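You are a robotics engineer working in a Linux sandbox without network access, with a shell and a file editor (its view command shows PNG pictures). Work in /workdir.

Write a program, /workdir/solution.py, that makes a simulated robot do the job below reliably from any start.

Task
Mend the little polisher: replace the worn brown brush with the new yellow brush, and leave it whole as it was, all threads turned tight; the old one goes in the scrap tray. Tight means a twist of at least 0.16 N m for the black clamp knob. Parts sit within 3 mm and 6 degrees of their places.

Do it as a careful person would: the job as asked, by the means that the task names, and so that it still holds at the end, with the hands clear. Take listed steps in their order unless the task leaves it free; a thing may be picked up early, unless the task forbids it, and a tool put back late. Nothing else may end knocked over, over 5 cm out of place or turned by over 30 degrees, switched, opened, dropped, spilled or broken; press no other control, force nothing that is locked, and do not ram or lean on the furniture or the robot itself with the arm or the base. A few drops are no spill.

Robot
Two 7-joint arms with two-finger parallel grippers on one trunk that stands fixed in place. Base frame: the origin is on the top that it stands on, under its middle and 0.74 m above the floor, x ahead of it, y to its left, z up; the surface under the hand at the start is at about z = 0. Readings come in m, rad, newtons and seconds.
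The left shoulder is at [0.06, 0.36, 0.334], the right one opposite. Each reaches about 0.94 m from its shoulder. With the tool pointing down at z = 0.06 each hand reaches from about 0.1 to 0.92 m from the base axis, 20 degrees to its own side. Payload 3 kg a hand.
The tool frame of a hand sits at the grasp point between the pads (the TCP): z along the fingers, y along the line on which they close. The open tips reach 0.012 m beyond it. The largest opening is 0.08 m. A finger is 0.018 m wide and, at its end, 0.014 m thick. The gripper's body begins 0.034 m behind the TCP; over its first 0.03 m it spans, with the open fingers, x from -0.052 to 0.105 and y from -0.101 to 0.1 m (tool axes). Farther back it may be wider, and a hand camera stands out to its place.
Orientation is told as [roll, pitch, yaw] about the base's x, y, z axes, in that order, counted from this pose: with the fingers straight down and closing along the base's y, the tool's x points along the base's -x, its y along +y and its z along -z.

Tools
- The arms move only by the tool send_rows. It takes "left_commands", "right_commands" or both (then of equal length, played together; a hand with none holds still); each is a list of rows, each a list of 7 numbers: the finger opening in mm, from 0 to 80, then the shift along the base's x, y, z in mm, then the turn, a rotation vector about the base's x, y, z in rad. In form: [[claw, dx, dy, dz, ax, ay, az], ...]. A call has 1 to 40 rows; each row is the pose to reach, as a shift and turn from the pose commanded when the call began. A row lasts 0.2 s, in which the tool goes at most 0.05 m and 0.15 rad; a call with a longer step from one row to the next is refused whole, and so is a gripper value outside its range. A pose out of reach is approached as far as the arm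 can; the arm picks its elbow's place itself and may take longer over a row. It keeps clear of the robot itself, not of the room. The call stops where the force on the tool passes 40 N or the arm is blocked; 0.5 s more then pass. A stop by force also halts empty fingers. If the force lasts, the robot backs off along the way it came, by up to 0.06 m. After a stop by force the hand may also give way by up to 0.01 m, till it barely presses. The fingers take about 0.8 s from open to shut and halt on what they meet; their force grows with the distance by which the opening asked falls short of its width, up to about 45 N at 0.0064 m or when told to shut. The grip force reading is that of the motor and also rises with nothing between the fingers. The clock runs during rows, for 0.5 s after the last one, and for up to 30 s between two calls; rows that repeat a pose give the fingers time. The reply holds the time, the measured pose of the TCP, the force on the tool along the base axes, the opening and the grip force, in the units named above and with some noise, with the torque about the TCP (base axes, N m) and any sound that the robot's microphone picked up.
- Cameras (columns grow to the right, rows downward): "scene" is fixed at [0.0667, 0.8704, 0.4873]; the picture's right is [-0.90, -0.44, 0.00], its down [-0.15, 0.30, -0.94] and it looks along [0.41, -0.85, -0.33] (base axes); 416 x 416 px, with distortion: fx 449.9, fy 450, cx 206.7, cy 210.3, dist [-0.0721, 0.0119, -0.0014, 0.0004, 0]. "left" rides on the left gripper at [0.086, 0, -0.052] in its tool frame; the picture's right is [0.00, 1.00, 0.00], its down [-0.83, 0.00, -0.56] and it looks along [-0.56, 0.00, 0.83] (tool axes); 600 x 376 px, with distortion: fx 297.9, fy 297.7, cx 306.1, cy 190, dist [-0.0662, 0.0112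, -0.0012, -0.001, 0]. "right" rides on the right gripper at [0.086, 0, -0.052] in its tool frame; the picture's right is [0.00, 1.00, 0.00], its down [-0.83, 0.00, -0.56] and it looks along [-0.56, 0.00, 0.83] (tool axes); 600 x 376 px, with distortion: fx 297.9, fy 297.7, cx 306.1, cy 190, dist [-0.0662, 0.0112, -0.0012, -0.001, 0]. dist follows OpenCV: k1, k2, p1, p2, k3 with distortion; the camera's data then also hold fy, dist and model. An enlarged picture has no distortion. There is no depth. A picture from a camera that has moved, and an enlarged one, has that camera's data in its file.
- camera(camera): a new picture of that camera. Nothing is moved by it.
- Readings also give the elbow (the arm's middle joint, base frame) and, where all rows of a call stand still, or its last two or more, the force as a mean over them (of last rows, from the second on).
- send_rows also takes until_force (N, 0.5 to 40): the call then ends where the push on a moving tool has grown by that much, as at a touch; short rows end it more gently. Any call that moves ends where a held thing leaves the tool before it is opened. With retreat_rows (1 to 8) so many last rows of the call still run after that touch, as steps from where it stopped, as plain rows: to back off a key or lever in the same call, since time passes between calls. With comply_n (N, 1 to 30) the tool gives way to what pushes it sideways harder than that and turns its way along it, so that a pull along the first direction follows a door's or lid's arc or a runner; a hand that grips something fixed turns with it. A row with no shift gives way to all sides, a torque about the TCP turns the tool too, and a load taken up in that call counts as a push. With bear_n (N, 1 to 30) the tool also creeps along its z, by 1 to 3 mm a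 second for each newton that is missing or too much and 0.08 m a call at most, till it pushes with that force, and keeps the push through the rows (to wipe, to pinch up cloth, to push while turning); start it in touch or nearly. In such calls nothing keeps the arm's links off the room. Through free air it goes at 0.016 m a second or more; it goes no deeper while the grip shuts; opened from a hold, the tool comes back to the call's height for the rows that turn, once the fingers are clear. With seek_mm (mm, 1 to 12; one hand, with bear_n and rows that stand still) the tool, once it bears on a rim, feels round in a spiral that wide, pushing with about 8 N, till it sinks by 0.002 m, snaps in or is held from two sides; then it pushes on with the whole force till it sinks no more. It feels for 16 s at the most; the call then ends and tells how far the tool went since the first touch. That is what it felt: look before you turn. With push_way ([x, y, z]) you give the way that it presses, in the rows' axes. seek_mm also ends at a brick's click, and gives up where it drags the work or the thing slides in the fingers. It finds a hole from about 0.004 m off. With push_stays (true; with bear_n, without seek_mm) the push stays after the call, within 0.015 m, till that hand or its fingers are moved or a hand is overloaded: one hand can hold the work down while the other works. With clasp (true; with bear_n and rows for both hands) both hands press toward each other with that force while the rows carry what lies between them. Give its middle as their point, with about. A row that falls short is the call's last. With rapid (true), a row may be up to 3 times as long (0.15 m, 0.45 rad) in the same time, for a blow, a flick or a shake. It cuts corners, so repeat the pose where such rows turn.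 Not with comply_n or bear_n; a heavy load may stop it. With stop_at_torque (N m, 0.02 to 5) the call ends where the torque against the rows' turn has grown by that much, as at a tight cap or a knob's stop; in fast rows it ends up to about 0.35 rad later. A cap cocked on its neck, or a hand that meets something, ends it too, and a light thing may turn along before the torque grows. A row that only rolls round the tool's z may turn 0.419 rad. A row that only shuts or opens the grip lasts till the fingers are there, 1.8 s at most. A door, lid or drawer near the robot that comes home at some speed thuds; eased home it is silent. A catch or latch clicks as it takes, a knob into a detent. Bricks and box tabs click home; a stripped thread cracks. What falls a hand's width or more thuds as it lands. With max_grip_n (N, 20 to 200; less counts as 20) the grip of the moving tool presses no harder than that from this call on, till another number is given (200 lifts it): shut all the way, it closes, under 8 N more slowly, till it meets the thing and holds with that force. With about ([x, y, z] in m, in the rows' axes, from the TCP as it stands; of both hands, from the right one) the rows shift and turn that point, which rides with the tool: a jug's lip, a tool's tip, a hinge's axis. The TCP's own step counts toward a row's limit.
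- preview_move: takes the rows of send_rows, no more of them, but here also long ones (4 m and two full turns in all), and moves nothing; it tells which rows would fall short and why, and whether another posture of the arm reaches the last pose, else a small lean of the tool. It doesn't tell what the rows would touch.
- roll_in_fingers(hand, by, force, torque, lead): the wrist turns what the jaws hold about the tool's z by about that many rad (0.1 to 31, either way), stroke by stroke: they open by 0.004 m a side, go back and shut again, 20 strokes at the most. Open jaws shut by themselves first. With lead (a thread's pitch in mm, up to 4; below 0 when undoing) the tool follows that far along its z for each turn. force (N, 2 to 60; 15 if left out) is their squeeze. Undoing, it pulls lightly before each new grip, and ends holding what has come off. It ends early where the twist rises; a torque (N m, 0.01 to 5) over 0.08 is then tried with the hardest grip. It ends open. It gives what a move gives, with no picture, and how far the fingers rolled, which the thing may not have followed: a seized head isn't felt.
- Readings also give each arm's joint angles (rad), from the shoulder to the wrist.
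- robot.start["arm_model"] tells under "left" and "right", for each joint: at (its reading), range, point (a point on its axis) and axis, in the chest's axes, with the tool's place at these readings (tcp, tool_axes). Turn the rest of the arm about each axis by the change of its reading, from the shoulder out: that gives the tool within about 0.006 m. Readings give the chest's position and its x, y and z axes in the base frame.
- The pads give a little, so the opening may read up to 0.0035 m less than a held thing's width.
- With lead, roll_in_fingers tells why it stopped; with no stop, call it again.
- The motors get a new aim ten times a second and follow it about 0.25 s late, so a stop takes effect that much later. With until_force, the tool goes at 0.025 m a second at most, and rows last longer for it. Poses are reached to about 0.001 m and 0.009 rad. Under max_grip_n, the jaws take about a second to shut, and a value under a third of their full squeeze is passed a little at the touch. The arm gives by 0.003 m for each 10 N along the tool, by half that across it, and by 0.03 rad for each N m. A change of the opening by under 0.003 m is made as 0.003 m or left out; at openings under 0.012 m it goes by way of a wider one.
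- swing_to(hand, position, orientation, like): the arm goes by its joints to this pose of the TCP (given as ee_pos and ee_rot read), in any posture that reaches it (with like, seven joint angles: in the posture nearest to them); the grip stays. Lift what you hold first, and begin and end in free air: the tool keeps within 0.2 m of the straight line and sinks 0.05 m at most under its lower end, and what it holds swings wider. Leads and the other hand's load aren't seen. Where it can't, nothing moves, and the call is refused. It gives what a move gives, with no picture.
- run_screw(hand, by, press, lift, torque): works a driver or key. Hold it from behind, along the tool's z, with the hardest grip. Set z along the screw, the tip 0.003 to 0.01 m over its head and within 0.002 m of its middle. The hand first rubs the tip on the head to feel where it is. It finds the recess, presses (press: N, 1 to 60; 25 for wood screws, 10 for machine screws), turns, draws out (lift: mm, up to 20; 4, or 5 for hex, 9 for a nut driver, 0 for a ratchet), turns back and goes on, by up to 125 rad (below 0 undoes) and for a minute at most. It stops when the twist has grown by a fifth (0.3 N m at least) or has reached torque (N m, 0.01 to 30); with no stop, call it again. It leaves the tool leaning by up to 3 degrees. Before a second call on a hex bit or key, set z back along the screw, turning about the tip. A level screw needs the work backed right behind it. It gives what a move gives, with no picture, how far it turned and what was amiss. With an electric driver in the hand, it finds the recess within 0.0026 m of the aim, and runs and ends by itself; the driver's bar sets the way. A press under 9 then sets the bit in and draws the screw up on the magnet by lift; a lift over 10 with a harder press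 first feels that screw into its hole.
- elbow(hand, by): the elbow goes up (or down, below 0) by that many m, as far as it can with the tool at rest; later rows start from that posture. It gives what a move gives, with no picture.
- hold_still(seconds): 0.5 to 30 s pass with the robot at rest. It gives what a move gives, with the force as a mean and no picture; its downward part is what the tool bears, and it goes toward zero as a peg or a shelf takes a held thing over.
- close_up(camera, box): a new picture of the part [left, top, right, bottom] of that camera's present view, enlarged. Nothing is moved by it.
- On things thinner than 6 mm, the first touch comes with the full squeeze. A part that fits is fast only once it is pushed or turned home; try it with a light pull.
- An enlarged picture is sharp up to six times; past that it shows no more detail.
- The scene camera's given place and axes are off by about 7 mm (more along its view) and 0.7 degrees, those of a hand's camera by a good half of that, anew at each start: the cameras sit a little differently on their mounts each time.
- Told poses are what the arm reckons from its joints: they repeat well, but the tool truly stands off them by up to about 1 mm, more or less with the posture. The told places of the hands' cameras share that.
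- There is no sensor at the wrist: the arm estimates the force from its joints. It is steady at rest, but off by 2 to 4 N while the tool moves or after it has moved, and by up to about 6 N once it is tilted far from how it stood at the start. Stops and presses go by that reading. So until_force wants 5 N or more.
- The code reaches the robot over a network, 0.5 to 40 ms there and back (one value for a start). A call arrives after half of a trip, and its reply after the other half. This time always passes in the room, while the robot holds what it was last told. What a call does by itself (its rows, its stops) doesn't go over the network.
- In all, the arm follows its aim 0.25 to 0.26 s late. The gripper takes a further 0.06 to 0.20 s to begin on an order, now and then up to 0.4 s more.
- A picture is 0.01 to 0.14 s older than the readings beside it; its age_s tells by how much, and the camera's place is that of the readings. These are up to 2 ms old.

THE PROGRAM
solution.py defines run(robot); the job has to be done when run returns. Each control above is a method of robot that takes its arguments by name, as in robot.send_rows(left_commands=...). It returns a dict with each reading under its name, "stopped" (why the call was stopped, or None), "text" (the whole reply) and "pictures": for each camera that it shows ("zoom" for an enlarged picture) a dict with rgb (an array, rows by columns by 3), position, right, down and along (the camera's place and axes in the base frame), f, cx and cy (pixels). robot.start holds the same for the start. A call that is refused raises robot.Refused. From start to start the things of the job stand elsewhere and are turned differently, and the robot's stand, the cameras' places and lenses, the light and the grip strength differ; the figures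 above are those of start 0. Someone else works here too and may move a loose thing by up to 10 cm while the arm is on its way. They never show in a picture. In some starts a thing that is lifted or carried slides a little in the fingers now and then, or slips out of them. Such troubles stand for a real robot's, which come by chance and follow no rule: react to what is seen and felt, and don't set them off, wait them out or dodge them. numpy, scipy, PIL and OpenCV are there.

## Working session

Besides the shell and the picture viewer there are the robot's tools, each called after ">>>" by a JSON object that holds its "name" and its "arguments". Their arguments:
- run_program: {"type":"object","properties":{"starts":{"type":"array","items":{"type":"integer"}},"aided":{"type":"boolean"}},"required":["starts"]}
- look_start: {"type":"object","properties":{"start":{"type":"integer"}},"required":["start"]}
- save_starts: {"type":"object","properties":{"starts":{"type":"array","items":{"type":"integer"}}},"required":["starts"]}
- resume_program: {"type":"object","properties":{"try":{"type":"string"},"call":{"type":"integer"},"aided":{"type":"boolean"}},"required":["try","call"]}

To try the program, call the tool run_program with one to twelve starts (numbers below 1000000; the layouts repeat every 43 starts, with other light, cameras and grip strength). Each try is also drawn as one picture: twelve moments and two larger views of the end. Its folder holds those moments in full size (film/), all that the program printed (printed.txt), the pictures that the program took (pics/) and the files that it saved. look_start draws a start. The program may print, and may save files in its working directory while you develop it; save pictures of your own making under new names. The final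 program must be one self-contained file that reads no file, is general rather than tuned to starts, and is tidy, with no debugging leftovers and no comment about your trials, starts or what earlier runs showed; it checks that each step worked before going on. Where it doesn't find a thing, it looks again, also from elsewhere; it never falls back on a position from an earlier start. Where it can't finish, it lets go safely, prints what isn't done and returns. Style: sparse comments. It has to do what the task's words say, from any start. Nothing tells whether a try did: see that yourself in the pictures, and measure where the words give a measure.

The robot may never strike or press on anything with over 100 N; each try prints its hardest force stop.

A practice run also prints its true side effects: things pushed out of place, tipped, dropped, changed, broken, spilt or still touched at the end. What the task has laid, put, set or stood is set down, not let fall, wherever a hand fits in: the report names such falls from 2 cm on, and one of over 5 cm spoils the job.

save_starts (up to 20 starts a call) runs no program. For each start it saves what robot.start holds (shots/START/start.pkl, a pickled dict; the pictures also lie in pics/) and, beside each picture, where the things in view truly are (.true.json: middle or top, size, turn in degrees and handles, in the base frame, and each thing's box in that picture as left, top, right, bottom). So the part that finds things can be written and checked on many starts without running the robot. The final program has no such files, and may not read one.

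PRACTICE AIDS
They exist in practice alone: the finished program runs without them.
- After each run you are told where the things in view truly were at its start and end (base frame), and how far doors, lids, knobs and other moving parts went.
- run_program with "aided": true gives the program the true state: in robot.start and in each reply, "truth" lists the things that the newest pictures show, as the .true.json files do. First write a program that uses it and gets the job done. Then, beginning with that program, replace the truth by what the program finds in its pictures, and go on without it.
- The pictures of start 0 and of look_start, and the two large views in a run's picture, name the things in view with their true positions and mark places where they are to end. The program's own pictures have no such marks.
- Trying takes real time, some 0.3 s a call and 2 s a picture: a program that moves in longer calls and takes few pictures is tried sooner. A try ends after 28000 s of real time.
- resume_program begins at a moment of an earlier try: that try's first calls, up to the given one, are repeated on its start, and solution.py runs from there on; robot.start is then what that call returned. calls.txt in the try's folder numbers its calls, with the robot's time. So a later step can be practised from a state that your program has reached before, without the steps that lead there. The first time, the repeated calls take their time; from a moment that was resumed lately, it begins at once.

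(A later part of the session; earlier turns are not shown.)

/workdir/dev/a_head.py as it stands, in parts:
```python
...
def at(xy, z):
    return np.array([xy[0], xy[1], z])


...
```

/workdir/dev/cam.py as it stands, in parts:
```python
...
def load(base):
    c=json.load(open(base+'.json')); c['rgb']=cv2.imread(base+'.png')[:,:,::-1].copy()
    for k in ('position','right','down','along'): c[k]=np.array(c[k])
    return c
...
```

View /tmp/m.png

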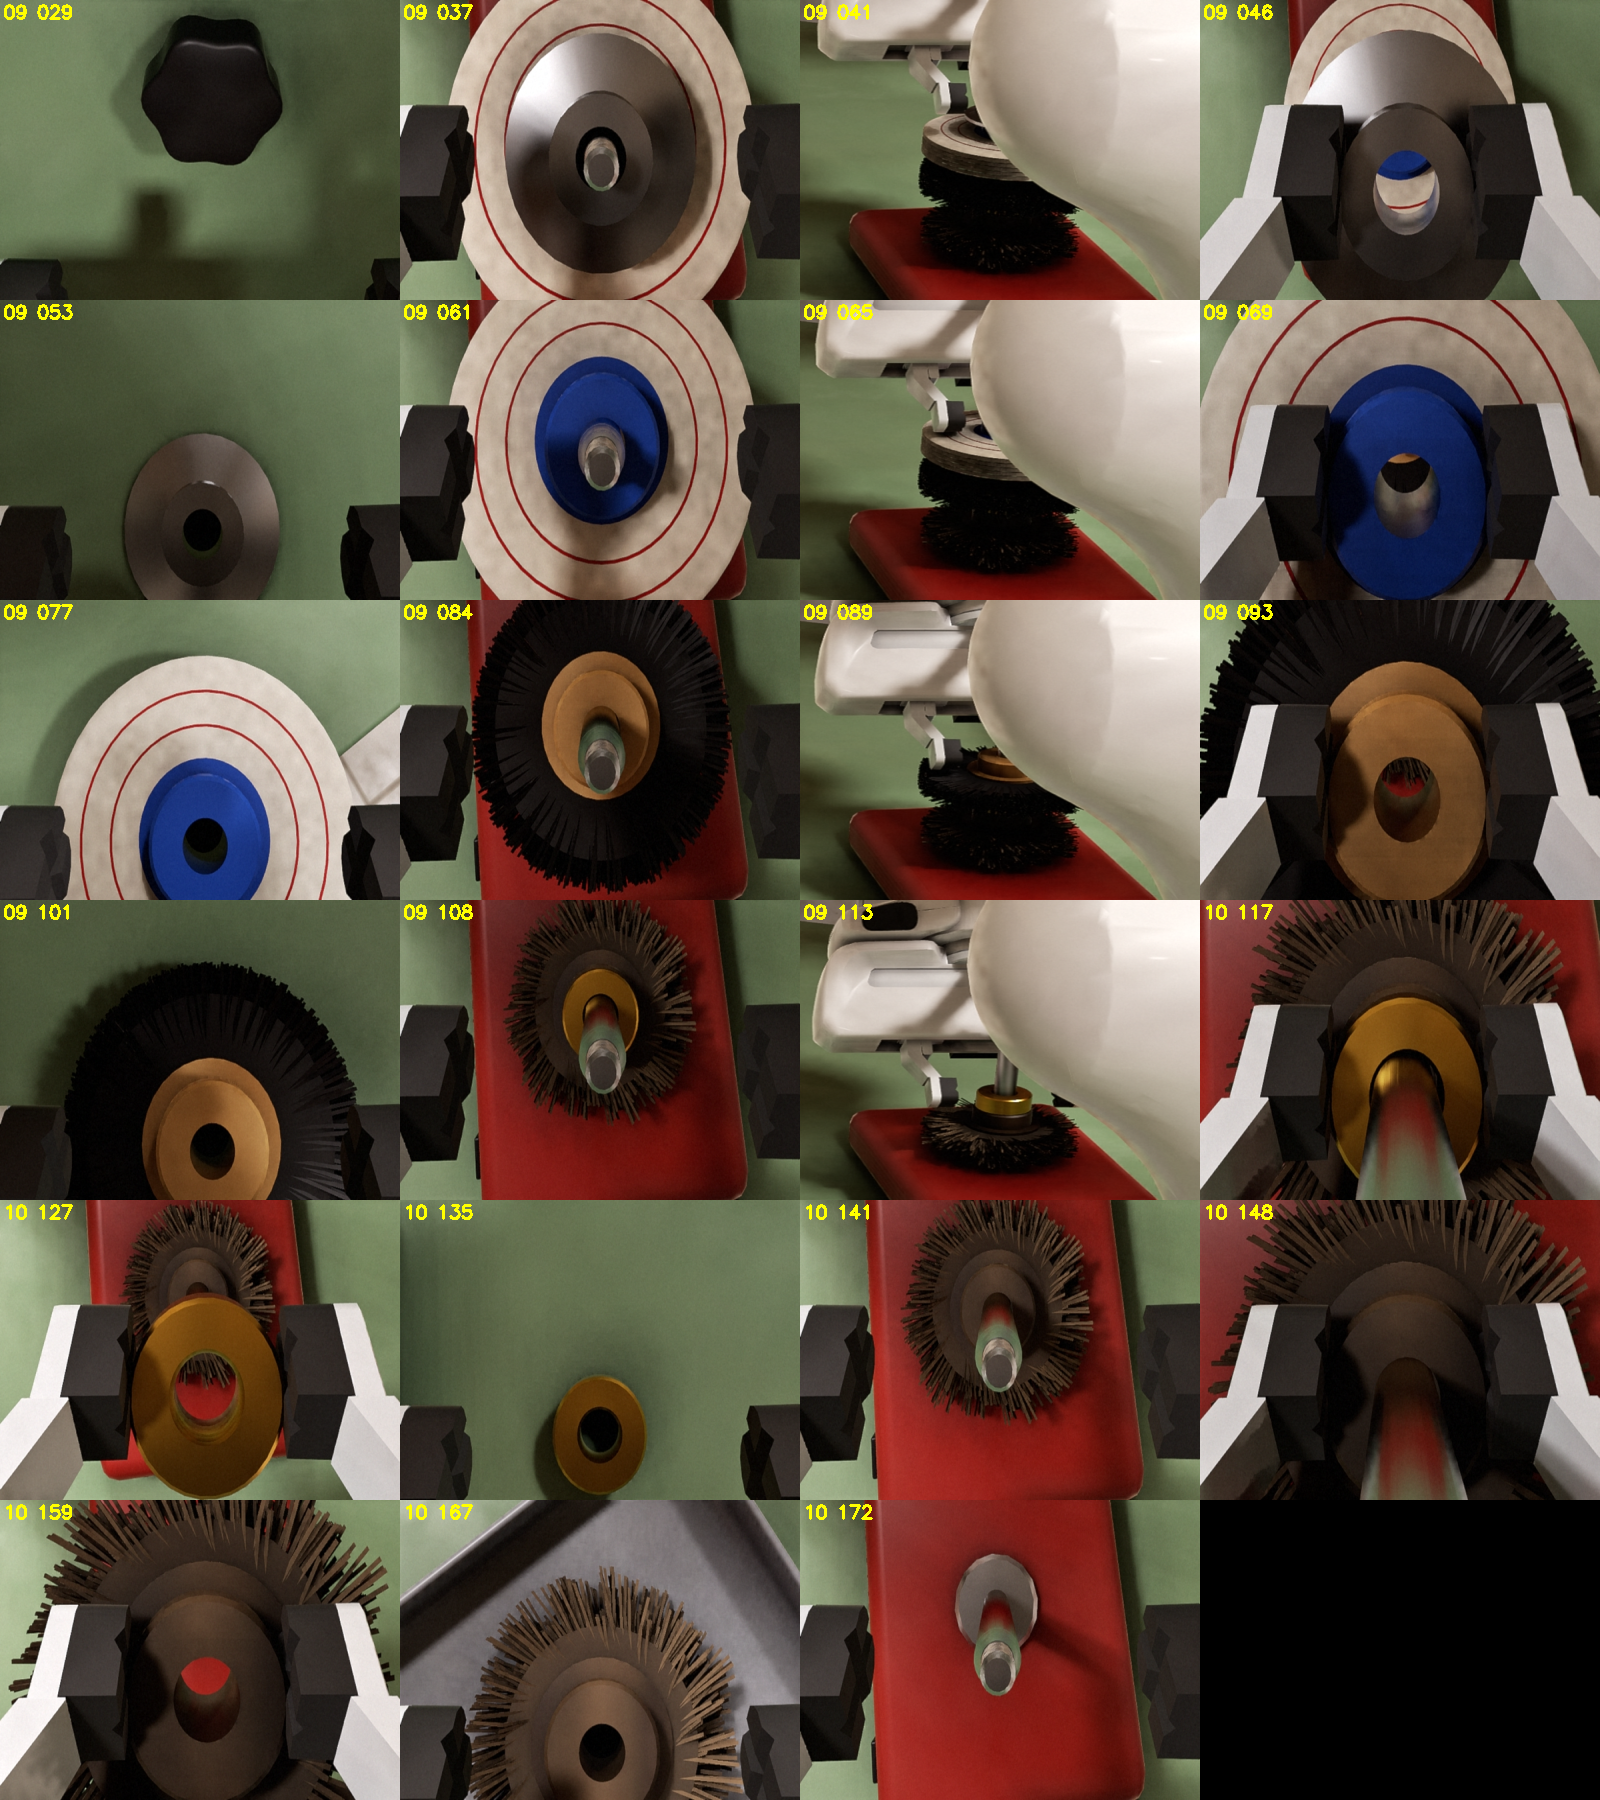

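```bash
cd /workdir; cat > /tmp/cal.py <<'E'
import pickle,numpy as np,cv2,sys
exec(open('dev/a_head.py').read())
class View:
    def __init__(self, picture, fix=np.zeros(6)):
        self.picture = picture
        axes = np.array([picture['right'], picture['down'], picture['along']])
        self.eye = np.array(picture['position']) + fix[:3] @ axes
        self.axes = Rot.from_rotvec(fix[3:]).as_matrix() @ axes
    def pixels(self, points):
        c = self.picture
        x, y, z = np.moveaxis((points - self.eye) @ self.axes.T, -1, 0)
        x, y = x / z, y / z
        k1, k2, p1, p2, k3 = c.get('dist', np.zeros(5))
        s = x * x + y * y
        g = 1 + s * (k1 + s * (k2 + s * k3))
        u = x * g + 2 * p1 * x * y + p2 * (s + 2 * x * x)
        v = y * g + 2 * p2 * x * y + p1 * (s + 2 * y * y)
        return np.stack([c['cx'] + c['f'] * u, c['cy'] + c.get('fy', c['f']) * v], -1)
    def sample(self, image, points):
        return cv2.remap(image, self.pixels(points).astype(np.float32), None, cv2.INTER_CUBIC)
A=np.linspace(0,2*np.pi,72,endpoint=False); N=np.c_[np.cos(A),np.sin(A),0*A]
def ring_marks(view,c,r,half):
    s=np.arange(-half,half+1e-9,0.0001)
    P=c+N[:,None]*(r+s)[None,:,None]
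    im=np.log(view.picture['rgb'].astype(np.float32)+8)
    prof=view.sample(im,P)
    g=prof[...,1]+prof[...,2]
    resp=ndimage.gaussian_filter1d(g,6,axis=1,order=2,mode='nearest')*36
    k=resp[:,10:-10].argmax(1)+10; i=np.arange(len(N))
    red=prof[i,k,0]-prof[i,k,1]
    side=np.minimum(g[i,k-10],g[i,np.minimum(k+10,len(s)-1)])-g[i,k]
    ok=(resp[i,k]>0.08)&(side>0.12)&(k>10)&(k<len(s)-11)&(g[i,k]>6)
    d=0.5*(resp[i,k-1]-resp[i,k+1])/(resp[i,k-1]-2*resp[i,k]+resp[i,k+1]-1e-9)
    pts=c+N*(r+s[k]+0.0001*np.clip(d,-1,1))[:,None]
    return view.pixels(pts)[ok], ok
def rays(view,uv):
    c=view.picture
    K=np.array([[c['f'],0,c['cx']],[0,c['fy'],c['cy']],[0,0,1]])
    n=cv2.undistortPoints(uv.reshape(-1,1,2),K,np.array(c['dist'],float)).reshape(-1,2)
    return np.c_[n,np.ones(len(n))]
def coarse(view,c,r):
    g=np.arange(-0.014,0.0141,0.0005); X,Y=np.meshgrid(g,g)
    C=c+np.c_[X.ravel(),Y.ravel(),0*X.ravel()]
    im=np.log(view.picture['rgb'].astype(np.float32)+8); im=im[...,1]+im[...,2]
    f=lambda d:view.sample(im,C[:,None]+N*(r+d))
    sc=np.clip(np.minimum(f(-0.0015),f(0.0015))-f(0),0,0.3).mean(1)
    return C[sc.argmax()],sc.max()
for s in (0,3,4,6,10,25,33,37,38,42):
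    log=pickle.load(open(f'runs/012_start{s}/log.pkl','rb'))
    T=[t for l in log for t in l['truth'] if t['name']=='little polisher'][0]['centre']
    for h in ('left','right'):
        L=[l for l in log if l['tag']=='cal' and l['hand']==h]
        obs=[];per=[]
        for l in L:
            v=View(l['pic']); c,sc=coarse(v,at(T,0.134),0.0365)
            uv,ok=ring_marks(v,c,0.0365,0.003); obs.append((l['pic'],rays(v,uv))); per.append(ok.sum())
        def res(p,split=False):
            out=[]
            for pic,d in obs:
                v=View(pic,p[:6]); w=d@v.axes
                hit=v.eye+w*((0.134-v.eye[2])/w[:,2])[:,None]
                out.append((np.linalg.norm(hit[:,:2]-p[6:8],axis=1)-R(p))*1000)
            return out if split else np.r_[np.concatenate(out),p[:3]/0.003*0.3,p[3:6]/0.005*0.3]
        R=(lambda p:p[8]) if len(sys.argv)<2 else (lambda p:float(sys.argv[1]))
        f=optimize.least_squares(res,np.r_[np.zeros(6),T[:2],0.0365],loss='soft_l1',f_scale=0.2,x_scale=0.001)
        print(s,h[0],per,'t',np.round(f.x[:3]*1000,1),'r',np.round(np.degrees(f.x[3:6]),2),'dxy',np.round((f.x[6:8]-T[:2])*1000,1),'R %.2f'%(R(f.x)*1000),'rms',np.round([np.median(np.abs(r)) for r in res(f.x,True)],2))
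E
python3 /tmp/cal.py
```

```text
0 l [np.int64(44), np.int64(40), np.int64(37), np.int64(39), np.int64(41)] t [-2.3  1.7  4.4] r [-0.09 -0.74  0.01] dxy [-1.2 -1.4] R 37.37 rms [0.08 0.07 0.03 0.06 0.08]
0 r [np.int64(30), np.int64(67), np.int64(72), np.int64(53), np.int64(61)] t [-1.8  2.  -7.8] r [ 0.1  -0.37  0.08] dxy [-0.1 -1.3] R 37.33 rms [0.12 0.07 0.04 0.13 0.09]
3 l [np.int64(71), np.int64(71)] t [-1.2 -0.7 -0.8] r [ 0.18  0.37 -0.04] dxy [2.7 2.9] R 36.41 rms [0.03 0.06]
3 r [np.int64(68), np.int64(68), np.int64(72), np.int64(65), np.int64(71)] t [ 0.5 -1.1 -1.5] r [0.26 0.29 0.37] dxy [0.2 0.9] R 37.23 rms [0.07 0.1  0.04 0.18 0.07]
4 l [np.int64(72), np.int64(52), np.int64(61), np.int64(56), np.int64(55)] t [ 1.2  0.9 -1.2] r [0.73 0.06 0.47] dxy [ 0.6 -1.9] R 37.31 rms [0.08 0.1  0.06 0.07 0.07]
4 r [np.int64(68), np.int64(71), np.int64(72), np.int64(57), np.int64(68)] t [-2.5 -1.8  0.7] r [ 0.18 -0.24 -0.19] dxy [-0.2 -0.3] R 37.20 rms [0.07 0.11 0.03 0.22 0.07]
6 l [np.int64(70), np.int64(68), np.int64(72), np.int64(63), np.int64(72)] t [ 2.2  3.3 -0.5] r [ 0.16 -0.25 -0.09] dxy [1.8 0.3] R 37.14 rms [0.09 0.09 0.07 0.04 0.05]
6 r [np.int64(36), np.int64(28), np.int64(32), np.int64(27), np.int64(37)] t [5.  2.6 9.5] r [-0.09 -0.17 -1.39] dxy [-0.8  1.4] R 36.94 rms [0.11 0.13 0.09 0.06 0.32]
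10 l [np.int64(71), np.int64(68), np.int64(72), np.int64(61), np.int64(68)] t [-2.7  2.2 -2.7] r [ 0.43 -0.06 -0.31] dxy [ 0.4 -0.8] R 37.34 rms [0.07 0.14 0.07 0.2  0.12]
10 r [np.int64(71), np.int64(69), np.int64(68), np.int64(61), np.int64(70)] t [-2.1 -1.9 -2.8] r [ 0.2   0.04 -0.28] dxy [ 0.1 -0. ] R 37.34 rms [0.09 0.08 0.04 0.1  0.08]
25 l [np.int64(34), np.int64(33), np.int64(30), np.int64(33), np.int64(33)] t [-1.8  3.1 10.4] r [ 0.55 -0.02 -0.01] dxy [-2.2 -0.5] R 37.36 rms [0.11 0.05 0.06 0.08 0.13]
25 r [np.int64(45), np.int64(33), np.int64(41), np.int64(41), np.int64(38)] t [2.1 3.1 3.8] r [-0.27 -0.05  0.2 ] dxy [-0.3 -0.2] R 37.11 rms [0.11 0.11 0.05 0.23 0.23]
33 l [np.int64(72), np.int64(72), np.int64(72), np.int64(60), np.int64(69)] t [-2.1  1.5 -2.4] r [ 0.44 -0.41 -0.37] dxy [-1.8 -0.7] R 37.39 rms [0.08 0.09 0.06 0.11 0.15]
33 r [np.int64(70), np.int64(67), np.int64(72), np.int64(60)] t [ 4.5 -0.9 -2.3] r [-0.25 -0.5   0.05] dxy [-0.8 -0.5] R 37.17 rms [0.08 0.04 0.03 0.04]
37 l [np.int64(71), np.int64(67), np.int64(72), np.int64(60), np.int64(69)] t [-0.3 -0.1 -1.3] r [-0.07 -0.62  0.24] dxy [ 2.1 -0.1] R 37.24 rms [0.11 0.1  0.06 0.11 0.1 ]
37 r [np.int64(67), np.int64(38), np.int64(36), np.int64(35), np.int64(37)] t [ -2.   -0.1 -13.9] r [-0.15 -0.29 -0.  ] dxy [ 0.5 -0.4] R 37.35 rms [0.08 0.08 0.04 0.1  0.08]
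38 l [np.int64(71), np.int64(69), np.int64(65), np.int64(60), np.int64(70)] t [-1.6 -3.1 -3.5] r [-0.21  0.27 -0.88] dxy [0.3 0.8] R 37.33 rms [0.08 0.09 0.06 0.15 0.1 ]
38 r [np.int64(69), np.int64(70), np.int64(71), np.int64(52), np.int64(69)] t [-2.7  2.8 -7.8] r [-0.18  0.06  0.14] dxy [-0.3  0.3] R 37.29 rms [0.06 0.05 0.04 0.06 0.07]
42 l [np.int64(69), np.int64(69), np.int64(69), np.int64(43), np.int64(63)] t [-2.8 -4.2  0.3] r [ 0.37 -0.27  0.15] dxy [ 2.6 -0.7] R 37.28 rms [0.08 0.11 0.05 0.12 0.06]
42 r [np.int64(38), np.int64(64), np.int64(72), np.int64(61), np.int64(63)] t [ 0.2 -1.7 -5. ] r [-0.02 -0.05 -0.11] dxy [ 0.9 -0.3] R 37.22 rms [0.09 0.05 0.04 0.08 0.07]
```

```bash
cd /workdir; python3 - <<'E'
import pickle,numpy as np,cv2
rows=[]
for s,i in ((0,2),(6,8),(37,8),(25,2)):
    log=pickle.load(open(f'runs/012_start{s}/log.pkl','rb'))
    l=log[i]; im=l['pic']['rgb']
    a=np.hstack([im[256:376,60:220],im[256:376,390:550]])
    rows.append(cv2.resize(a,None,fx=4,fy=4,interpolation=cv2.INTER_CUBIC))
    p=l['pic']; print(s,l['hand'],l['tag'],np.round((np.array(p['position'])-l['pos'])@l['rot'],4),np.round(np.array([p['right'],p['down'],p['along']])@l['rot'],3).tolist(),p['f'],p['cx'],p['cy'],p['age_s'],p['right'])
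cv2.imwrite('/tmp/m.png',np.vstack(rows[:3])[:,:,::-1])
E
python3 /tmp/cal.py 0.0373 | cut -d']' -f2-
```

```text
0 left survey [ 0.0876 -0.0005 -0.051 ] [[0.001, 1.0, 0.0], [-0.827, 0.001, -0.562], [-0.562, 0.0, 0.827]] 297.9 306.1 190.0 0.025 [-4.e-03  1.e+00  3.e-04]
6 right survey [ 0.0857  0.0003 -0.0516] [[-0.001, 1.0, -0.002], [-0.827, -0.001, -0.562], [-0.562, 0.001, 0.827]] 297.9 306.1 190.0 0.111 [-5.0e-04  1.0e+00  1.2e-03]
37 right survey [ 0.0835  0.     -0.0485] [[0.001, 1.0, 0.0], [-0.827, 0.001, -0.562], [-0.562, 0.0, 0.827]] 297.9 306.1 190.0 0.046 [1.5e-03 1.0e+00 2.0e-04]
25 left survey [ 0.0876 -0.0005 -0.0512] [[0.001, 1.0, 0.001], [-0.827, 0.002, -0.562], [-0.562, -0.0, 0.827]] 297.9 306.1 190.0 0.026 [5.0e-04 1.0e+00 3.2e-03]
 t [-2.2  1.9  4.7] r [-0.09 -0.73  0.01] dxy [-1.1 -1.4] R 37.30 rms [0.08 0.06 0.06 0.04 0.08]
 t [-1.8  2.1 -7.7] r [ 0.1  -0.37  0.08] dxy [-0.1 -1.3] R 37.30 rms [0.11 0.07 0.04 0.13 0.09]
 t [-3.8 -2.7 -4.9] r [ 0.05  0.15 -0.02] dxy [1.1 1.7] R 37.30 rms [0.03 0.06]
 t [ 0.5 -1.3 -1.8] r [0.27 0.29 0.36] dxy [0.2 0.8] R 37.30 rms [0.09 0.1  0.05 0.19 0.06]
 t [ 1.2  0.9 -1.2] r [0.73 0.06 0.46] dxy [ 0.6 -1.9] R 37.30 rms [0.08 0.1  0.06 0.07 0.07]
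 t [-2.5 -2.1  0.3] r [ 0.19 -0.24 -0.19] dxy [-0.3 -0.3] R 37.30 rms [0.07 0.1  0.06 0.25 0.04]
 t [ 2.2  3.  -1.1] r [ 0.17 -0.25 -0.09] dxy [1.6 0.4] R 37.30 rms [0.08 0.12 0.1  0.04 0.07]
 t [4.3 1.4 8.5] r [ 0.1  -0.27 -1.14] dxy [-1.   0.9] R 37.30 rms [0.08 0.16 0.19 0.13 0.31]
 t [-2.7  2.3 -2.5] r [ 0.43 -0.06 -0.32] dxy [ 0.4 -0.8] R 37.30 rms [0.06 0.13 0.08 0.22 0.12]
 t [-2.1 -1.8 -2.7] r [ 0.19  0.04 -0.28] dxy [ 0.1 -0. ] R 37.30 rms [0.09 0.08 0.05 0.09 0.09]
 t [-1.6  3.2 10.6] r [ 0.52 -0.   -0.05] dxy [-2.1 -0.4] R 37.30 rms [0.11 0.06 0.05 0.08 0.13]
 t [2.1 2.5 3. ] r [-0.18 -0.05  0.21] dxy [-0.6 -0.2] R 37.30 rms [0.11 0.13 0.14 0.27 0.26]
 t [-2.1  1.7 -2. ] r [ 0.43 -0.41 -0.37] dxy [-1.7 -0.7] R 37.30 rms [0.1  0.07 0.07 0.14 0.13]
 t [ 4.7 -1.3 -2.9] r [-0.22 -0.49  0.04] dxy [-1.  -0.4] R 37.30 rms [0.08 0.06 0.06 0.08]
 t [-0.3 -0.3 -1.5] r [-0.06 -0.62  0.24] dxy [ 2. -0.] R 37.30 rms [0.11 0.11 0.06 0.11 0.11]
 t [ -2.    0.  -13.7] r [-0.15 -0.29 -0.  ] dxy [ 0.5 -0.3] R 37.30 rms [0.07 0.08 0.04 0.09 0.08]
 t [-1.6 -3.  -3.4] r [-0.21  0.27 -0.87] dxy [0.3 0.8] R 37.30 rms [0.08 0.1  0.06 0.15 0.09]
 t [-2.7  2.8 -7.9] r [-0.18  0.06  0.14] dxy [-0.3  0.3] R 37.30 rms [0.07 0.05 0.04 0.06 0.06]
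 t [-2.8 -4.3  0.2] r [ 0.37 -0.27  0.15] dxy [ 2.6 -0.7] R 37.30 rms [0.08 0.11 0.05 0.13 0.05]
 t [ 0.2 -1.9 -5.3] r [ 0.   -0.05 -0.11] dxy [ 0.8 -0.3] R 37.30 rms [0.1  0.05 0.05 0.08 0.06]
```

View /tmp/m.png

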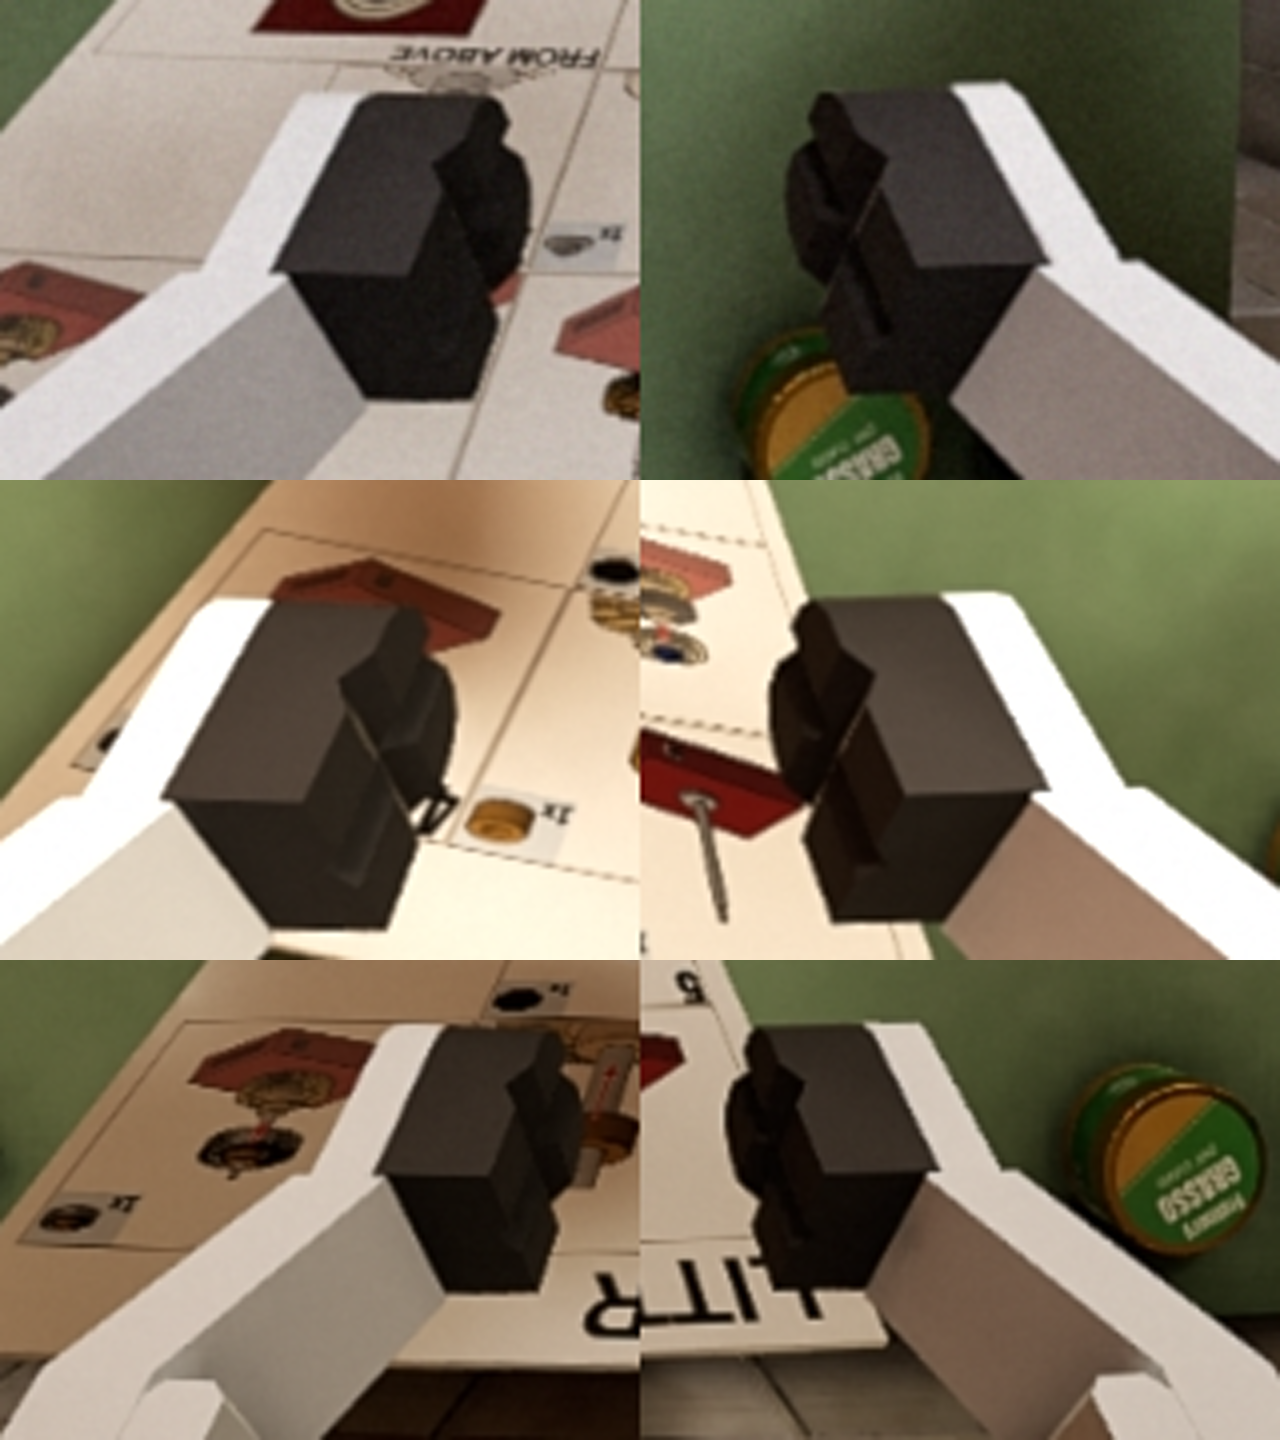

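```bash
cd /workdir; cat > /tmp/fing.py <<'E'
src=open('/tmp/cal.py').read().split('for s in (0,3')[0]; exec(src)
def tone(pic): return np.sqrt(pic['rgb'].astype(np.float32))
def pad_edges(g):
    x1,y1,y2,z2=g
    a=np.linspace(0,1,10)[:,None]
    e1=np.array([x1,y1,-0.006])+a*[0,0,0.013]; e2=np.array([0.005,y2,z2])+a*[-0.012,0,0]
    P=np.r_[e1,e2]; T=np.r_[np.tile([0,0,1.],(10,1)),np.tile([1.,0,0],(10,1))]
    return np.r_[P,P*[1,-1,1]],np.r_[T,T]
def across(view,P,T):
    p=view.pixels(P); t=view.pixels(P+1e-4*T)-p
    return p,t[:,::-1]*[1,-1]/np.linalg.norm(t,axis=1)[:,None]
def marks(view,im,P,T,reach):
    p,n=across(view,P,T); s=np.arange(-reach-1,reach+1.01,0.25)
    prof=cv2.remap(im,(p[:,None]+s[:,None]*n[:,None]).astype(np.float32),None,cv2.INTER_CUBIC)
    r=np.linalg.norm(ndimage.gaussian_filter1d(prof,3,axis=1,order=1,mode='nearest'),axis=2)*4
    k=r[:,4:-4].argmax(1)+4; i=np.arange(len(p))
    d=0.5*(r[i,k-1]-r[i,k+1])/(r[i,k-1]-2*r[i,k]+r[i,k+1]-1e-9)
    return p+n*(s[k]+0.25*np.clip(d,-1,1))[:,None],n,r[i,k]
l=pickle.load(open('runs/012_start0/log.pkl','rb'))[2]
v=View(l['pic'],np.r_[-0.0022,0.0019,0.0047,np.radians([-0.09,-0.73,0.01])])
eye=(v.eye-l['pos'])@l['rot']
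for uv in ((128,323.75),(491.75,321.5),(60+355/4,256+100/4),(60+366/4,256+399/4),(390+(952-640)/4,256+399/4)):
    d=(rays(v,np.array([uv],float))@v.axes@l['rot'])[0]
    print(uv,[np.round((eye+d*(x-eye[0])/d[0])*1000,1) for x in (0.009,-0.009)])
E
python3 /tmp/fing.py
```

```text
(128, 323.75) [array([  9. , -50. ,  -3.5]), array([ -9. , -61.4,   7.3])]
(491.75, 321.5) [array([ 9. , 50. , -3.5]), array([-9. , 62.7,  7.3])]
(148.75, 281.0) [array([  9. , -50.2,  11.1]), array([ -9. , -61.7,  25.4])]
(151.5, 355.75) [array([  9., -40., -12.]), array([ -9. , -49.1,  -3.2])]
(468.0, 355.75) [array([  9. ,  39. , -12.6]), array([-9. , 49.1, -4. ])]
```

```bash
cd /workdir; cat > /tmp/fing2.py <<'E'
src=open('/tmp/cal.py').read().split('for s in (0,3')[0]; exec(src)
exec('def tone'+open('/tmp/fing.py').read().split('def tone')[1].split('l=pickle')[0])
def pad_edges(g):
    x1,y1,y2,z2=g
    a=np.linspace(0,1,10)[:,None]
    e1=np.array([x1,y1,-0.002])+a*[0,0,0.011]; e2=np.array([0.005,y2,z2])+a*[-0.012,0,0]
    P=np.r_[e1,e2]; T=np.r_[np.tile([0,0,1.],(10,1)),np.tile([1.,0,0],(10,1))]
    return np.r_[P,P*[1,-1,1]],np.r_[T,T]
G=np.array([0.009,0.05,0.049,-0.0035])
def finger_coarse(l):
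    v=View(l['pic']); P,T=pad_edges(G); W=l['pos']+P@l['rot'].T
    out=np.sign(P[:,1:2])*l['rot'][:,1]*0.0008
    g=np.arange(-0.009,0.0091,0.0007); D=np.stack(np.meshgrid(g,g,np.arange(-0.02,0.0201,0.001)),-1).reshape(-1,3)
    im=np.log(l['pic']['rgb'].astype(np.float32).mean(2)+8)
    Q=W[None]-(D@v.axes)[:,None]
    s=v.sample(im,Q+out)-v.sample(im,Q-out)
    sc=np.clip(s,-1,1.2).reshape(len(D),4,10).mean(2); sc=sc.min(1)+sc.mean(1)
    return D[sc.argmax()],sc.max()
data=[]
for s in (0,3,4,6,10,25,33,37,38,42):
    log=pickle.load(open(f'runs/012_start{s}/log.pkl','rb'))
    T=[t for l in log for t in l['truth'] if t['name']=='little polisher'][0]['centre']
    for h in ('left','right'):
        L=[l for l in log if l['tag']=='cal' and l['hand']==h]
        t,sc=finger_coarse(L[0]); fix=np.r_[t,0,0,0]
        fo=[];obs=[]
        for l in L:
            P,Tn=pad_edges(G); v=View(l['pic'],fix)
            m,n,st=marks(v,tone(l['pic']),l['pos']+P@l['rot'].T,Tn@l['rot'].T,3); fo.append((l,m,n))
            c,_=coarse(v,at(T,0.134),0.0373)
            uv,ok=ring_marks(v,c,0.0373,0.003); obs.append((l['pic'],rays(v,uv)))
        print(s,h,np.round(t*1000,1),round(sc,2),[len(d) for _,d in obs])
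        data.append(dict(s=s,h=h,T=T,fo=fo,obs=obs,p=np.r_[fix,T[:2]]))
def res(p,G,d,R=0.0373,Z=0.134,split=False):
    out=[];fo=[]
    for pic,dd in d['obs']:
        v=View(pic,p[:6]); w=dd@v.axes
        hit=v.eye+w*((Z-v.eye[2])/w[:,2])[:,None]
        out.append((np.linalg.norm(hit[:,:2]-p[6:8],axis=1)-R)*1000*0.3)
    P,_=pad_edges(G)
    for l,m,n in d['fo']:
        fo.append(((View(l['pic'],p[:6]).pixels(l['pos']+P@l['rot'].T)-m)*n).sum(1))
    if split: return out,fo
    return np.r_[np.concatenate(out),np.concatenate(fo)]
def allres(x):
    return np.concatenate([res(x[6+8*i:14+8*i],x[:4],d,x[4],x[5]) for i,d in enumerate(data)])
x=np.r_[G,0.0373,0.134,np.concatenate([d['p'] for d in data])]
from scipy.sparse import lil_matrix
ns=[len(res(d['p'],G,d)) for d in data]; S=lil_matrix((sum(ns),len(x))); o=0
for i,n in enumerate(ns): S[o:o+n,:6]=1; S[o:o+n,6+8*i:14+8*i]=1; o+=n
f=optimize.least_squares(allres,x,jac_sparsity=S,x_scale=0.001,loss='soft_l1',f_scale=0.2,max_nfev=40)
x=f.x; print(np.round(x[:6]*1000,2))
for i,d in enumerate(data):
    p=x[6+8*i:14+8*i]; o,fo=res(p,x[:4],d,x[4],x[5],True)
    print(d['s'],d['h'][0],'t',np.round(p[:3]*1000,1),'r',np.round(np.degrees(p[3:6]),2),'dxy',np.round((p[6:8]-d['T'][:2])*1000,1),np.round([np.median(np.abs(r))/0.3 for r in o],2),'f %.2f'%np.median(np.abs(np.concatenate(fo))))
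pickle.dump((x,[(d['s'],d['h']) for d in data]),open('/tmp/joint.pkl','wb'))
E
time python3 /tmp/fing2.py
```

```text
0 left [-0.6  1.5  5. ] 2.4 [72, 71, 67, 64, 67]
0 right [-0.6  0.8 -8. ] 2.4 [30, 68, 72, 63, 67]
3 left [-6.2 -4.8 -5. ] 2.4 [71, 72]
3 right [ 0.1 -2.7 -2. ] 2.34 [68, 65, 72, 66, 68]
4 left [ 2.9 -1.3 -1. ] 2.39 [71, 56, 61, 55, 58]
4 right [-2.7 -4.8  1. ] 2.37 [69, 69, 72, 60, 70]
6 left [ 1.5  0.8 -1. ] 2.4 [69, 67, 72, 65, 69]
6 right [ 2.2  0.1 11. ] 2.4 [72, 61, 63, 60, 70]
10 left [-2.   1.5 -3. ] 2.4 [71, 69, 72, 63, 70]
10 right [-2.  -3.4 -3. ] 2.4 [71, 69, 69, 61, 69]
25 left [-2.7  4.3 11. ] 2.4 [72, 59, 70, 63, 66]
25 right [2.2 0.8 4. ] 2.4 [70, 54, 61, 58, 61]
33 left [ 0.1  0.8 -2. ] 2.29 [71, 70, 72, 61, 67]
33 right [ 5.7 -2.7 -2. ] 2.39 [70, 70, 72, 62]
37 left [ 0.8 -3.4 -1. ] 2.4 [71, 69, 72, 60, 71]
37 right [ -0.6  -2.  -14. ] 2.4 [72, 69, 67, 61, 67]
38 left [-4.8 -5.5 -3. ] 2.4 [71, 69, 66, 60, 71]
38 right [-3.4  0.1 -8. ] 2.4 [70, 72, 70, 65, 72]
42 left [-2.  -6.9  1. ] 2.4 [71, 71, 70, 58, 68]
42 right [ 0.1 -4.1 -5. ] 2.4 [35, 66, 72, 61, 66]
[-45.66  83.91  73.8   19.93  37.46 132.96]
0 l t [-3.   5.1  8.3] r [-0.51 -0.74  0.02] dxy [ 0.  -2.4] [0.52 0.88 0.77 0.69 0.63] f 0.47
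0 r t [ -3.5   3.5 -12.1] r [-0.4  -0.76 -0.04] dxy [-0.5 -1.6] [0.55 0.76 0.88 0.84 0.71] f 0.20
3 l t [-10.3  -5.1  -7.5] r [-0.19 -0.5  -0.11] dxy [-1.6 -1.8] [0.7 0.9] f 0.35
3 r t [ 0.4 -2.5 -1.8] r [0.47 0.22 0.13] dxy [-0.2  0.5] [0.16 0.26 0.2  0.18 0.16] f 0.26
4 l t [ 4.8 -0.4 -0.3] r [0.92 0.33 0.15] dxy [1.3 0.4] [0.16 0.83 0.21 0.44 1.24] f 0.53
4 r t [-5.6 -5.8  3. ] r [ 0.85 -0.57 -0.06] dxy [-1.1 -2.2] [0.46 1.42 0.6  0.4  1.22] f 0.29
6 l t [ 2.3  5.  -0.7] r [-0.18 -0.18  0.09] dxy [2.  0.1] [0.4  0.49 0.28 0.32 0.36] f 0.41
6 r t [ 2.5  2.9 17.6] r [ 0.03 -0.49  0.1 ] dxy [0.1 0.7] [0.99 1.17 1.26 1.78 1.26] f 0.32
10 l t [-4.3  4.8 -3.5] r [ 0.04 -0.21 -0.15] dxy [ 1.6 -1.3] [0.46 1.03 0.32 0.37 0.64] f 0.30
10 r t [-3.5 -3.6 -3.2] r [ 0.45 -0.14 -0.27] dxy [-0.4 -0.8] [0.2  0.48 0.32 0.14 0.46] f 0.21
25 l t [-4.9  9.3 18.5] r [-0.07 -0.23  0.14] dxy [ 1.9 -1.4] [1.   1.9  1.66 1.42 1.1 ] f 0.73
25 r t [4.1 4.4 6.9] r [-0.34  0.16  0.25] dxy [0.3 1.1] [0.51 0.59 0.54 0.71 0.81] f 0.42
33 l t [-1.8  2.9 -2.6] r [ 0.21 -0.32 -0.17] dxy [-1.5 -0.9] [0.25 0.44 0.3  0.39 0.47] f 0.29
33 r t [ 8.  -3.1 -3.2] r [ 0.05 -0.37  0.33] dxy [-1.7  2.3] [0.12 1.24 0.25 0.33] f 0.23
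37 l t [-0.8 -3.7 -1.3] r [ 0.48 -0.68  0.18] dxy [0.7 0. ] [0.39 0.9  0.27 0.19 0.46] f 0.50
37 r t [ -2.4  -1.  -18.5] r [-0.14 -0.44 -0.06] dxy [-0.2 -0.7] [0.53 0.7  0.9  0.89 0.87] f 0.21
38 l t [-5.8 -6.4 -3.8] r [ 0.25 -0.02 -0.41] dxy [-1.3 -1.6] [0.29 1.8  0.43 0.53 0.98] f 0.31
38 r t [ -6.3   3.6 -11.4] r [-0.44 -0.44 -0.12] dxy [-0.3 -1. ] [0.38 1.31 0.88 0.75 1.29] f 0.18
42 l t [ -4.3 -10.    2.2] r [ 1.26 -0.41 -0.  ] dxy [ 0.1 -0.7] [0.62 1.86 0.56 0.4  1.27] f 0.42
42 r t [ 0.6 -5.3 -7. ] r [ 0.53 -0.01 -0.04] dxy [-0.3 -0.6] [0.49 0.51 0.59 0.42 0.34] f 0.30
real	0m16.968s
user	0m20.391s
sys	0m1.762s
```

```bash
cd /workdir; python3 - <<'E'
s=open('/tmp/fing2.py').read()
s=s.replace("""    x1,y1,y2,z2=g
""","""    x1,y1,y2,z2,d1,d2=g
""").replace("a*[0,0,0.011]","a*[0,d1,0.011]").replace("a*[-0.012,0,0]","a*[-0.012,d2,0]").replace("G=np.array([0.009,0.05,0.049,-0.0035])","G=np.array([0.009,0.05,0.049,-0.0035,0,0])")
s=s.replace("x[6+8*i:14+8*i],x[:4],d,x[4],x[5]","x[8+8*i:16+8*i],x[:6],d,x[6],x[7]").replace("S[o:o+n,:6]=1; S[o:o+n,6+8*i:14+8*i]=1","S[o:o+n,:8]=1; S[o:o+n,8+8*i:16+8*i]=1").replace("print(np.round(x[:6]*1000,2))","print(np.round(x[:8]*1000,2))").replace("p=x[6+8*i:14+8*i]; o,fo=res(p,x[:4],d,x[4],x[5],True)","p=x[8+8*i:16+8*i]; o,fo=res(p,x[:6],d,x[6],x[7],True)")
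s=s.replace("*1000*0.3","*1000").replace("/0.3 for","for").replace("        print(s,h,np.round(t*1000,1)","        0 and print(s,h,np.round(t*1000,1)")
s+="\nprint(np.round(np.mean([res(x[8+8*i:16+8*i],x[:6],d,x[6],x[7],True)[1] for i,d in enumerate(data) if len(d['fo'])==5],axis=(0,1)).reshape(4,10),2))"
open('/tmp/fing3.py','w').write(s)
E
python3 /tmp/fing3.py
```

```text
[ 1.1000e-01  5.4780e+01  5.2690e+01 -8.7000e-01 -5.0000e-02 -1.0000e-02
  3.7360e+01  1.3364e+02]
0 l t [-1.5  3.7  5. ] r [-0.4  -0.56 -0.02] dxy [-0.5 -1.5] [0.41 0.28 0.16 0.25 0.38] f 1.13
0 r t [-1.8  2.6 -8.9] r [-0.07 -0.44  0.02] dxy [-0.2 -1.1] [0.21 0.17 0.27 0.24 0.35] f 0.26
3 l t [-8.6 -3.  -4.9] r [ 0.09 -0.78  0.63] dxy [0.5 0.6] [0.06 0.35] f 0.46
3 r t [ 0.1 -1.6 -1.7] r [0.32 0.18 0.26] dxy [0.1 0.7] [0.13 0.12 0.16 0.12 0.11] f 0.33
4 l t [ 3.3 -1.3 -0.5] r [1.05 0.23 0.02] dxy [ 0.5 -0.4] [0.23 0.57 0.19 0.33 0.75] f 1.09
4 r t [-3.3 -3.7  1.5] r [ 0.49 -0.3   0.08] dxy [-0.8 -0.9] [0.28 0.31 0.16 0.21 0.57] f 0.49
6 l t [ 0.7  2.9 -0.9] r [ 0.21 -0.44  0.06] dxy [ 1.4 -0.3] [0.2  0.57 0.09 0.12 0.18] f 0.69
6 r t [ 1.7  1.2 11.6] r [ 0.22 -0.47 -0.06] dxy [ 0.  -0.2] [0.2  0.42 0.2  0.35 0.24] f 0.40
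10 l t [-2.1  3.3 -2.8] r [ 0.27  0.09 -0.16] dxy [ 0.7 -0.6] [0.2  0.47 0.17 0.34 0.24] f 0.47
10 r t [-1.7 -1.9 -2.7] r [ 0.2   0.09 -0.38] dxy [-0.   0.1] [0.09 0.09 0.07 0.16 0.06] f 0.32
25 l t [-3.4  6.1 12.1] r [ 0.14 -0.09  0.47] dxy [-0.5 -1.3] [0.43 0.7  0.25 0.41 0.77] f 1.22
25 r t [2.8 3.1 4. ] r [-0.23  0.04  0.25] dxy [-0.3  0.1] [0.15 0.08 0.15 0.08 0.34] f 0.41
33 l t [-0.5  2.3 -2.2] r [ 0.32 -0.14 -0.32] dxy [-1.4 -0.4] [0.26 0.29 0.23 0.25 0.49] f 0.53
33 r t [ 5.7 -1.4 -3. ] r [-0.17 -0.4  -0.  ] dxy [-0.9  0.2] [0.08 0.21 0.08 0.16] f 0.31
37 l t [-1.  -2.6 -1.3] r [ 0.31 -0.71  0.25] dxy [ 1.1 -0.2] [0.34 0.68 0.16 0.2  0.3 ] f 0.60
37 r t [ -1.1  -0.2 -14.6] r [-0.14 -0.18 -0.09] dxy [ 0.1 -0.2] [0.14 0.15 0.17 0.17 0.17] f 0.29
38 l t [-4.2 -3.4 -3.1] r [-0.12 -0.02 -0.35] dxy [ 0.1 -0.3] [0.26 0.49 0.07 0.51 0.34] f 0.57
38 r t [-4.1  3.  -8.4] r [-0.23 -0.16  0.17] dxy [-0.2 -0.2] [0.21 0.4  0.21 0.14 0.35] f 0.31
42 l t [-2.9 -7.1  1.2] r [ 0.83 -0.29  0.15] dxy [ 1.6 -0.3] [0.4  0.66 0.22 0.24 0.68] f 0.78
42 r t [ 0.7 -3.1 -5.5] r [ 0.25  0.06 -0.08] dxy [ 0.6 -0.4] [0.26 0.12 0.09 0.1  0.15] f 0.49
[[-0.11 -0.02 -0.01  0.08  0.03  0.05  0.04  0.01 -0.01 -0.  ]
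 [-0.02 -0.05  0.01  0.01 -0.01 -0.02  0.03  0.05 -0.02 -0.09]
 [-0.06 -0.03 -0.03 -0.01 -0.05 -0.06 -0.08 -0.06 -0.05 -0.03]
 [-0.    0.    0.14  0.06 -0.11  0.05 -0.01  0.07  0.02 -0.08]]
```

```bash
cd /workdir; cat > /tmp/b.py <<'E'
src=open('/tmp/fing3.py').read().split('data=[]')[0]; exec(src)
for s,h in ((0,'left'),(25,'left'),(42,'left'),(38,'right')):
    log=pickle.load(open(f'runs/012_start{s}/log.pkl','rb'))
    L=[l for l in log if l['hand']==h]
    t,_=finger_coarse(L[0]); m0=None
    for l in L:
        p=l['pic']; A=np.array([p['right'],p['down'],p['along']])@l['rot']
        rv=Rot.from_matrix(A@np.array([[0,1,0],[-0.827,0,-0.562],[-0.562,0,0.827]]).T).as_rotvec()
        P,Tn=pad_edges(G); l0=L[0]
        m,n,st=marks(View(l0['pic'],np.r_[t,0,0,0]),tone(p),l0['pos']+P@l0['rot'].T,Tn@l0['rot'].T,3)
        if m0 is None: m0=m
        print(s,l['tag'],np.round((np.array(p['position'])-l['pos'])@l['rot']*1000,2),np.round(np.degrees(rv),2),'edge shift px',np.round(np.median(((m-m0)*n).sum(1).reshape(4,10),1),2),'yaw %.2f'%np.arctan2(-l['rot'][0,1],l['rot'][1,1]), p['age_s'])
E
python3 /tmp/b.py
```

```text
0 rest [ 87.73   0.79 -50.72] [ 0.08 -0.03 -0.04] edge shift px [0. 0. 0. 0.] yaw 0.80 0.023
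0 survey [ 87.61  -0.47 -50.97] [ 0.02 -0.02  0.06] edge shift px [0.11 0.09 0.08 0.16] yaw 0.00 0.025
0 cal [ 87.07  -0.73 -50.95] [ 0.12 -0.01 -0.06] edge shift px [0.25 0.17 0.09 0.14] yaw -0.29 0.038
0 cal [ 86.57  -1.5  -51.89] [ 0.   -0.03 -0.  ] edge shift px [0.28 0.3  0.05 0.07] yaw -1.09 0.031
0 cal [ 87.15  -1.18 -51.14] [ 0.06 -0.   -0.04] edge shift px [ 0.26  0.16  0.07 -0.01] yaw -0.29 0.025
0 cal [ 87.67  -1.05 -51.81] [0.07 0.01 0.02] edge shift px [ 0.25  0.06 -0.03  0.2 ] yaw -0.29 0.039
0 cal [ 87.49   0.27 -50.37] [ 0.1  -0.01 -0.01] edge shift px [0.09 0.19 0.03 0.07] yaw 0.51 0.042
25 rest [ 87.65   0.41 -50.96] [ 0.04 -0.05 -0.01] edge shift px [0. 0. 0. 0.] yaw 0.80 0.021
25 survey [ 87.6   -0.5  -51.18] [-0.02  0.01  0.1 ] edge shift px [0.1  0.09 0.1  0.03] yaw -0.00 0.026
25 cal [ 87.31   0.27 -50.63] [-0.01  0.02 -0.  ] edge shift px [ 0.05 -0.01  0.08  0.05] yaw 0.31 0.032
25 cal [ 86.83  -1.17 -51.28] [-0.04 -0.03  0.02] edge shift px [ 0.23  0.18  0.09 -0.03] yaw -0.49 0.027
25 cal [ 87.47   0.19 -50.85] [ 0.   -0.07 -0.05] edge shift px [0.03 0.04 0.04 0.06] yaw 0.31 0.024
25 cal [ 87.91  -0.09 -51.44] [-0.02 -0.05 -0.04] edge shift px [ 0.07 -0.07  0.05  0.18] yaw 0.31 0.018
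25 cal [ 86.93   1.05 -50.93] [ 0.05 -0.02  0.09] edge shift px [-0.19  0.07  0.05  0.08] yaw 1.11 0.027
42 rest [ 86.08  -1.46 -52.54] [-0.06  0.03 -0.03] edge shift px [0. 0. 0. 0.] yaw 0.80 0.031
42 survey [ 85.18  -0.71 -52.74] [ 0.05  0.1  -0.01] edge shift px [ 0.09 -0.03 -0.   -0.04] yaw -0.00 0.042
42 cal [ 8.501e+01 -5.000e-02 -5.333e+01] [-0.04  0.07 -0.03] edge shift px [ 0.1   0.02 -0.01 -0.01] yaw -0.41 0.031
42 cal [ 85.63   1.31 -52.7 ] [ 0.08  0.02 -0.04] edge shift px [ 0.16  0.03 -0.03 -0.04] yaw -1.21 0.041
42 cal [ 8.516e+01  8.000e-02 -5.340e+01] [ 0.    0.06 -0.03] edge shift px [ 0.12 -0.03 -0.   -0.03] yaw -0.42 0.022
42 cal [ 8.490e+01  8.000e-02 -5.254e+01] [ 0.02  0.04 -0.08] edge shift px [ 0.14 -0.1  -0.05  0.1 ] yaw -0.42 0.04
42 cal [ 85.43  -1.4  -52.79] [-0.04  0.03 -0.04] edge shift px [0.03 0.03 0.03 0.07] yaw 0.38 0.054
38 rest [ 8.640e+01  5.000e-02 -5.147e+01] [-0.01  0.02  0.03] edge shift px [0. 0. 0. 0.] yaw -0.80 0.03
38 survey [ 86.19   0.56 -51.59] [-0.05  0.04  0.05] edge shift px [ 0.02 -0.25 -0.15  0.08] yaw 0.00 0.046
38 cal [ 86.09   0.53 -51.81] [-0.01 -0.03 -0.01] edge shift px [ 0.   -0.18 -0.17 -0.01] yaw 0.10 0.033
38 cal [ 86.21   0.35 -51.4 ] [-0.03 -0.02  0.  ] edge shift px [ 0.1  -0.05  0.02 -0.1 ] yaw -0.71 0.039
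38 cal [ 86.08   0.64 -51.71] [0.   0.02 0.03] edge shift px [ 0.   -0.2  -0.08 -0.01] yaw 0.10 0.039
38 cal [ 86.27   0.47 -51.51] [-0.   -0.03 -0.02] edge shift px [ 0.06 -0.35 -0.16  0.15] yaw 0.10 0.033
38 cal [ 85.85   0.34 -51.84] [-0.06  0.03  0.04] edge shift px [ 0.02 -0.13 -0.22 -0.  ] yaw 0.90 0.016
```

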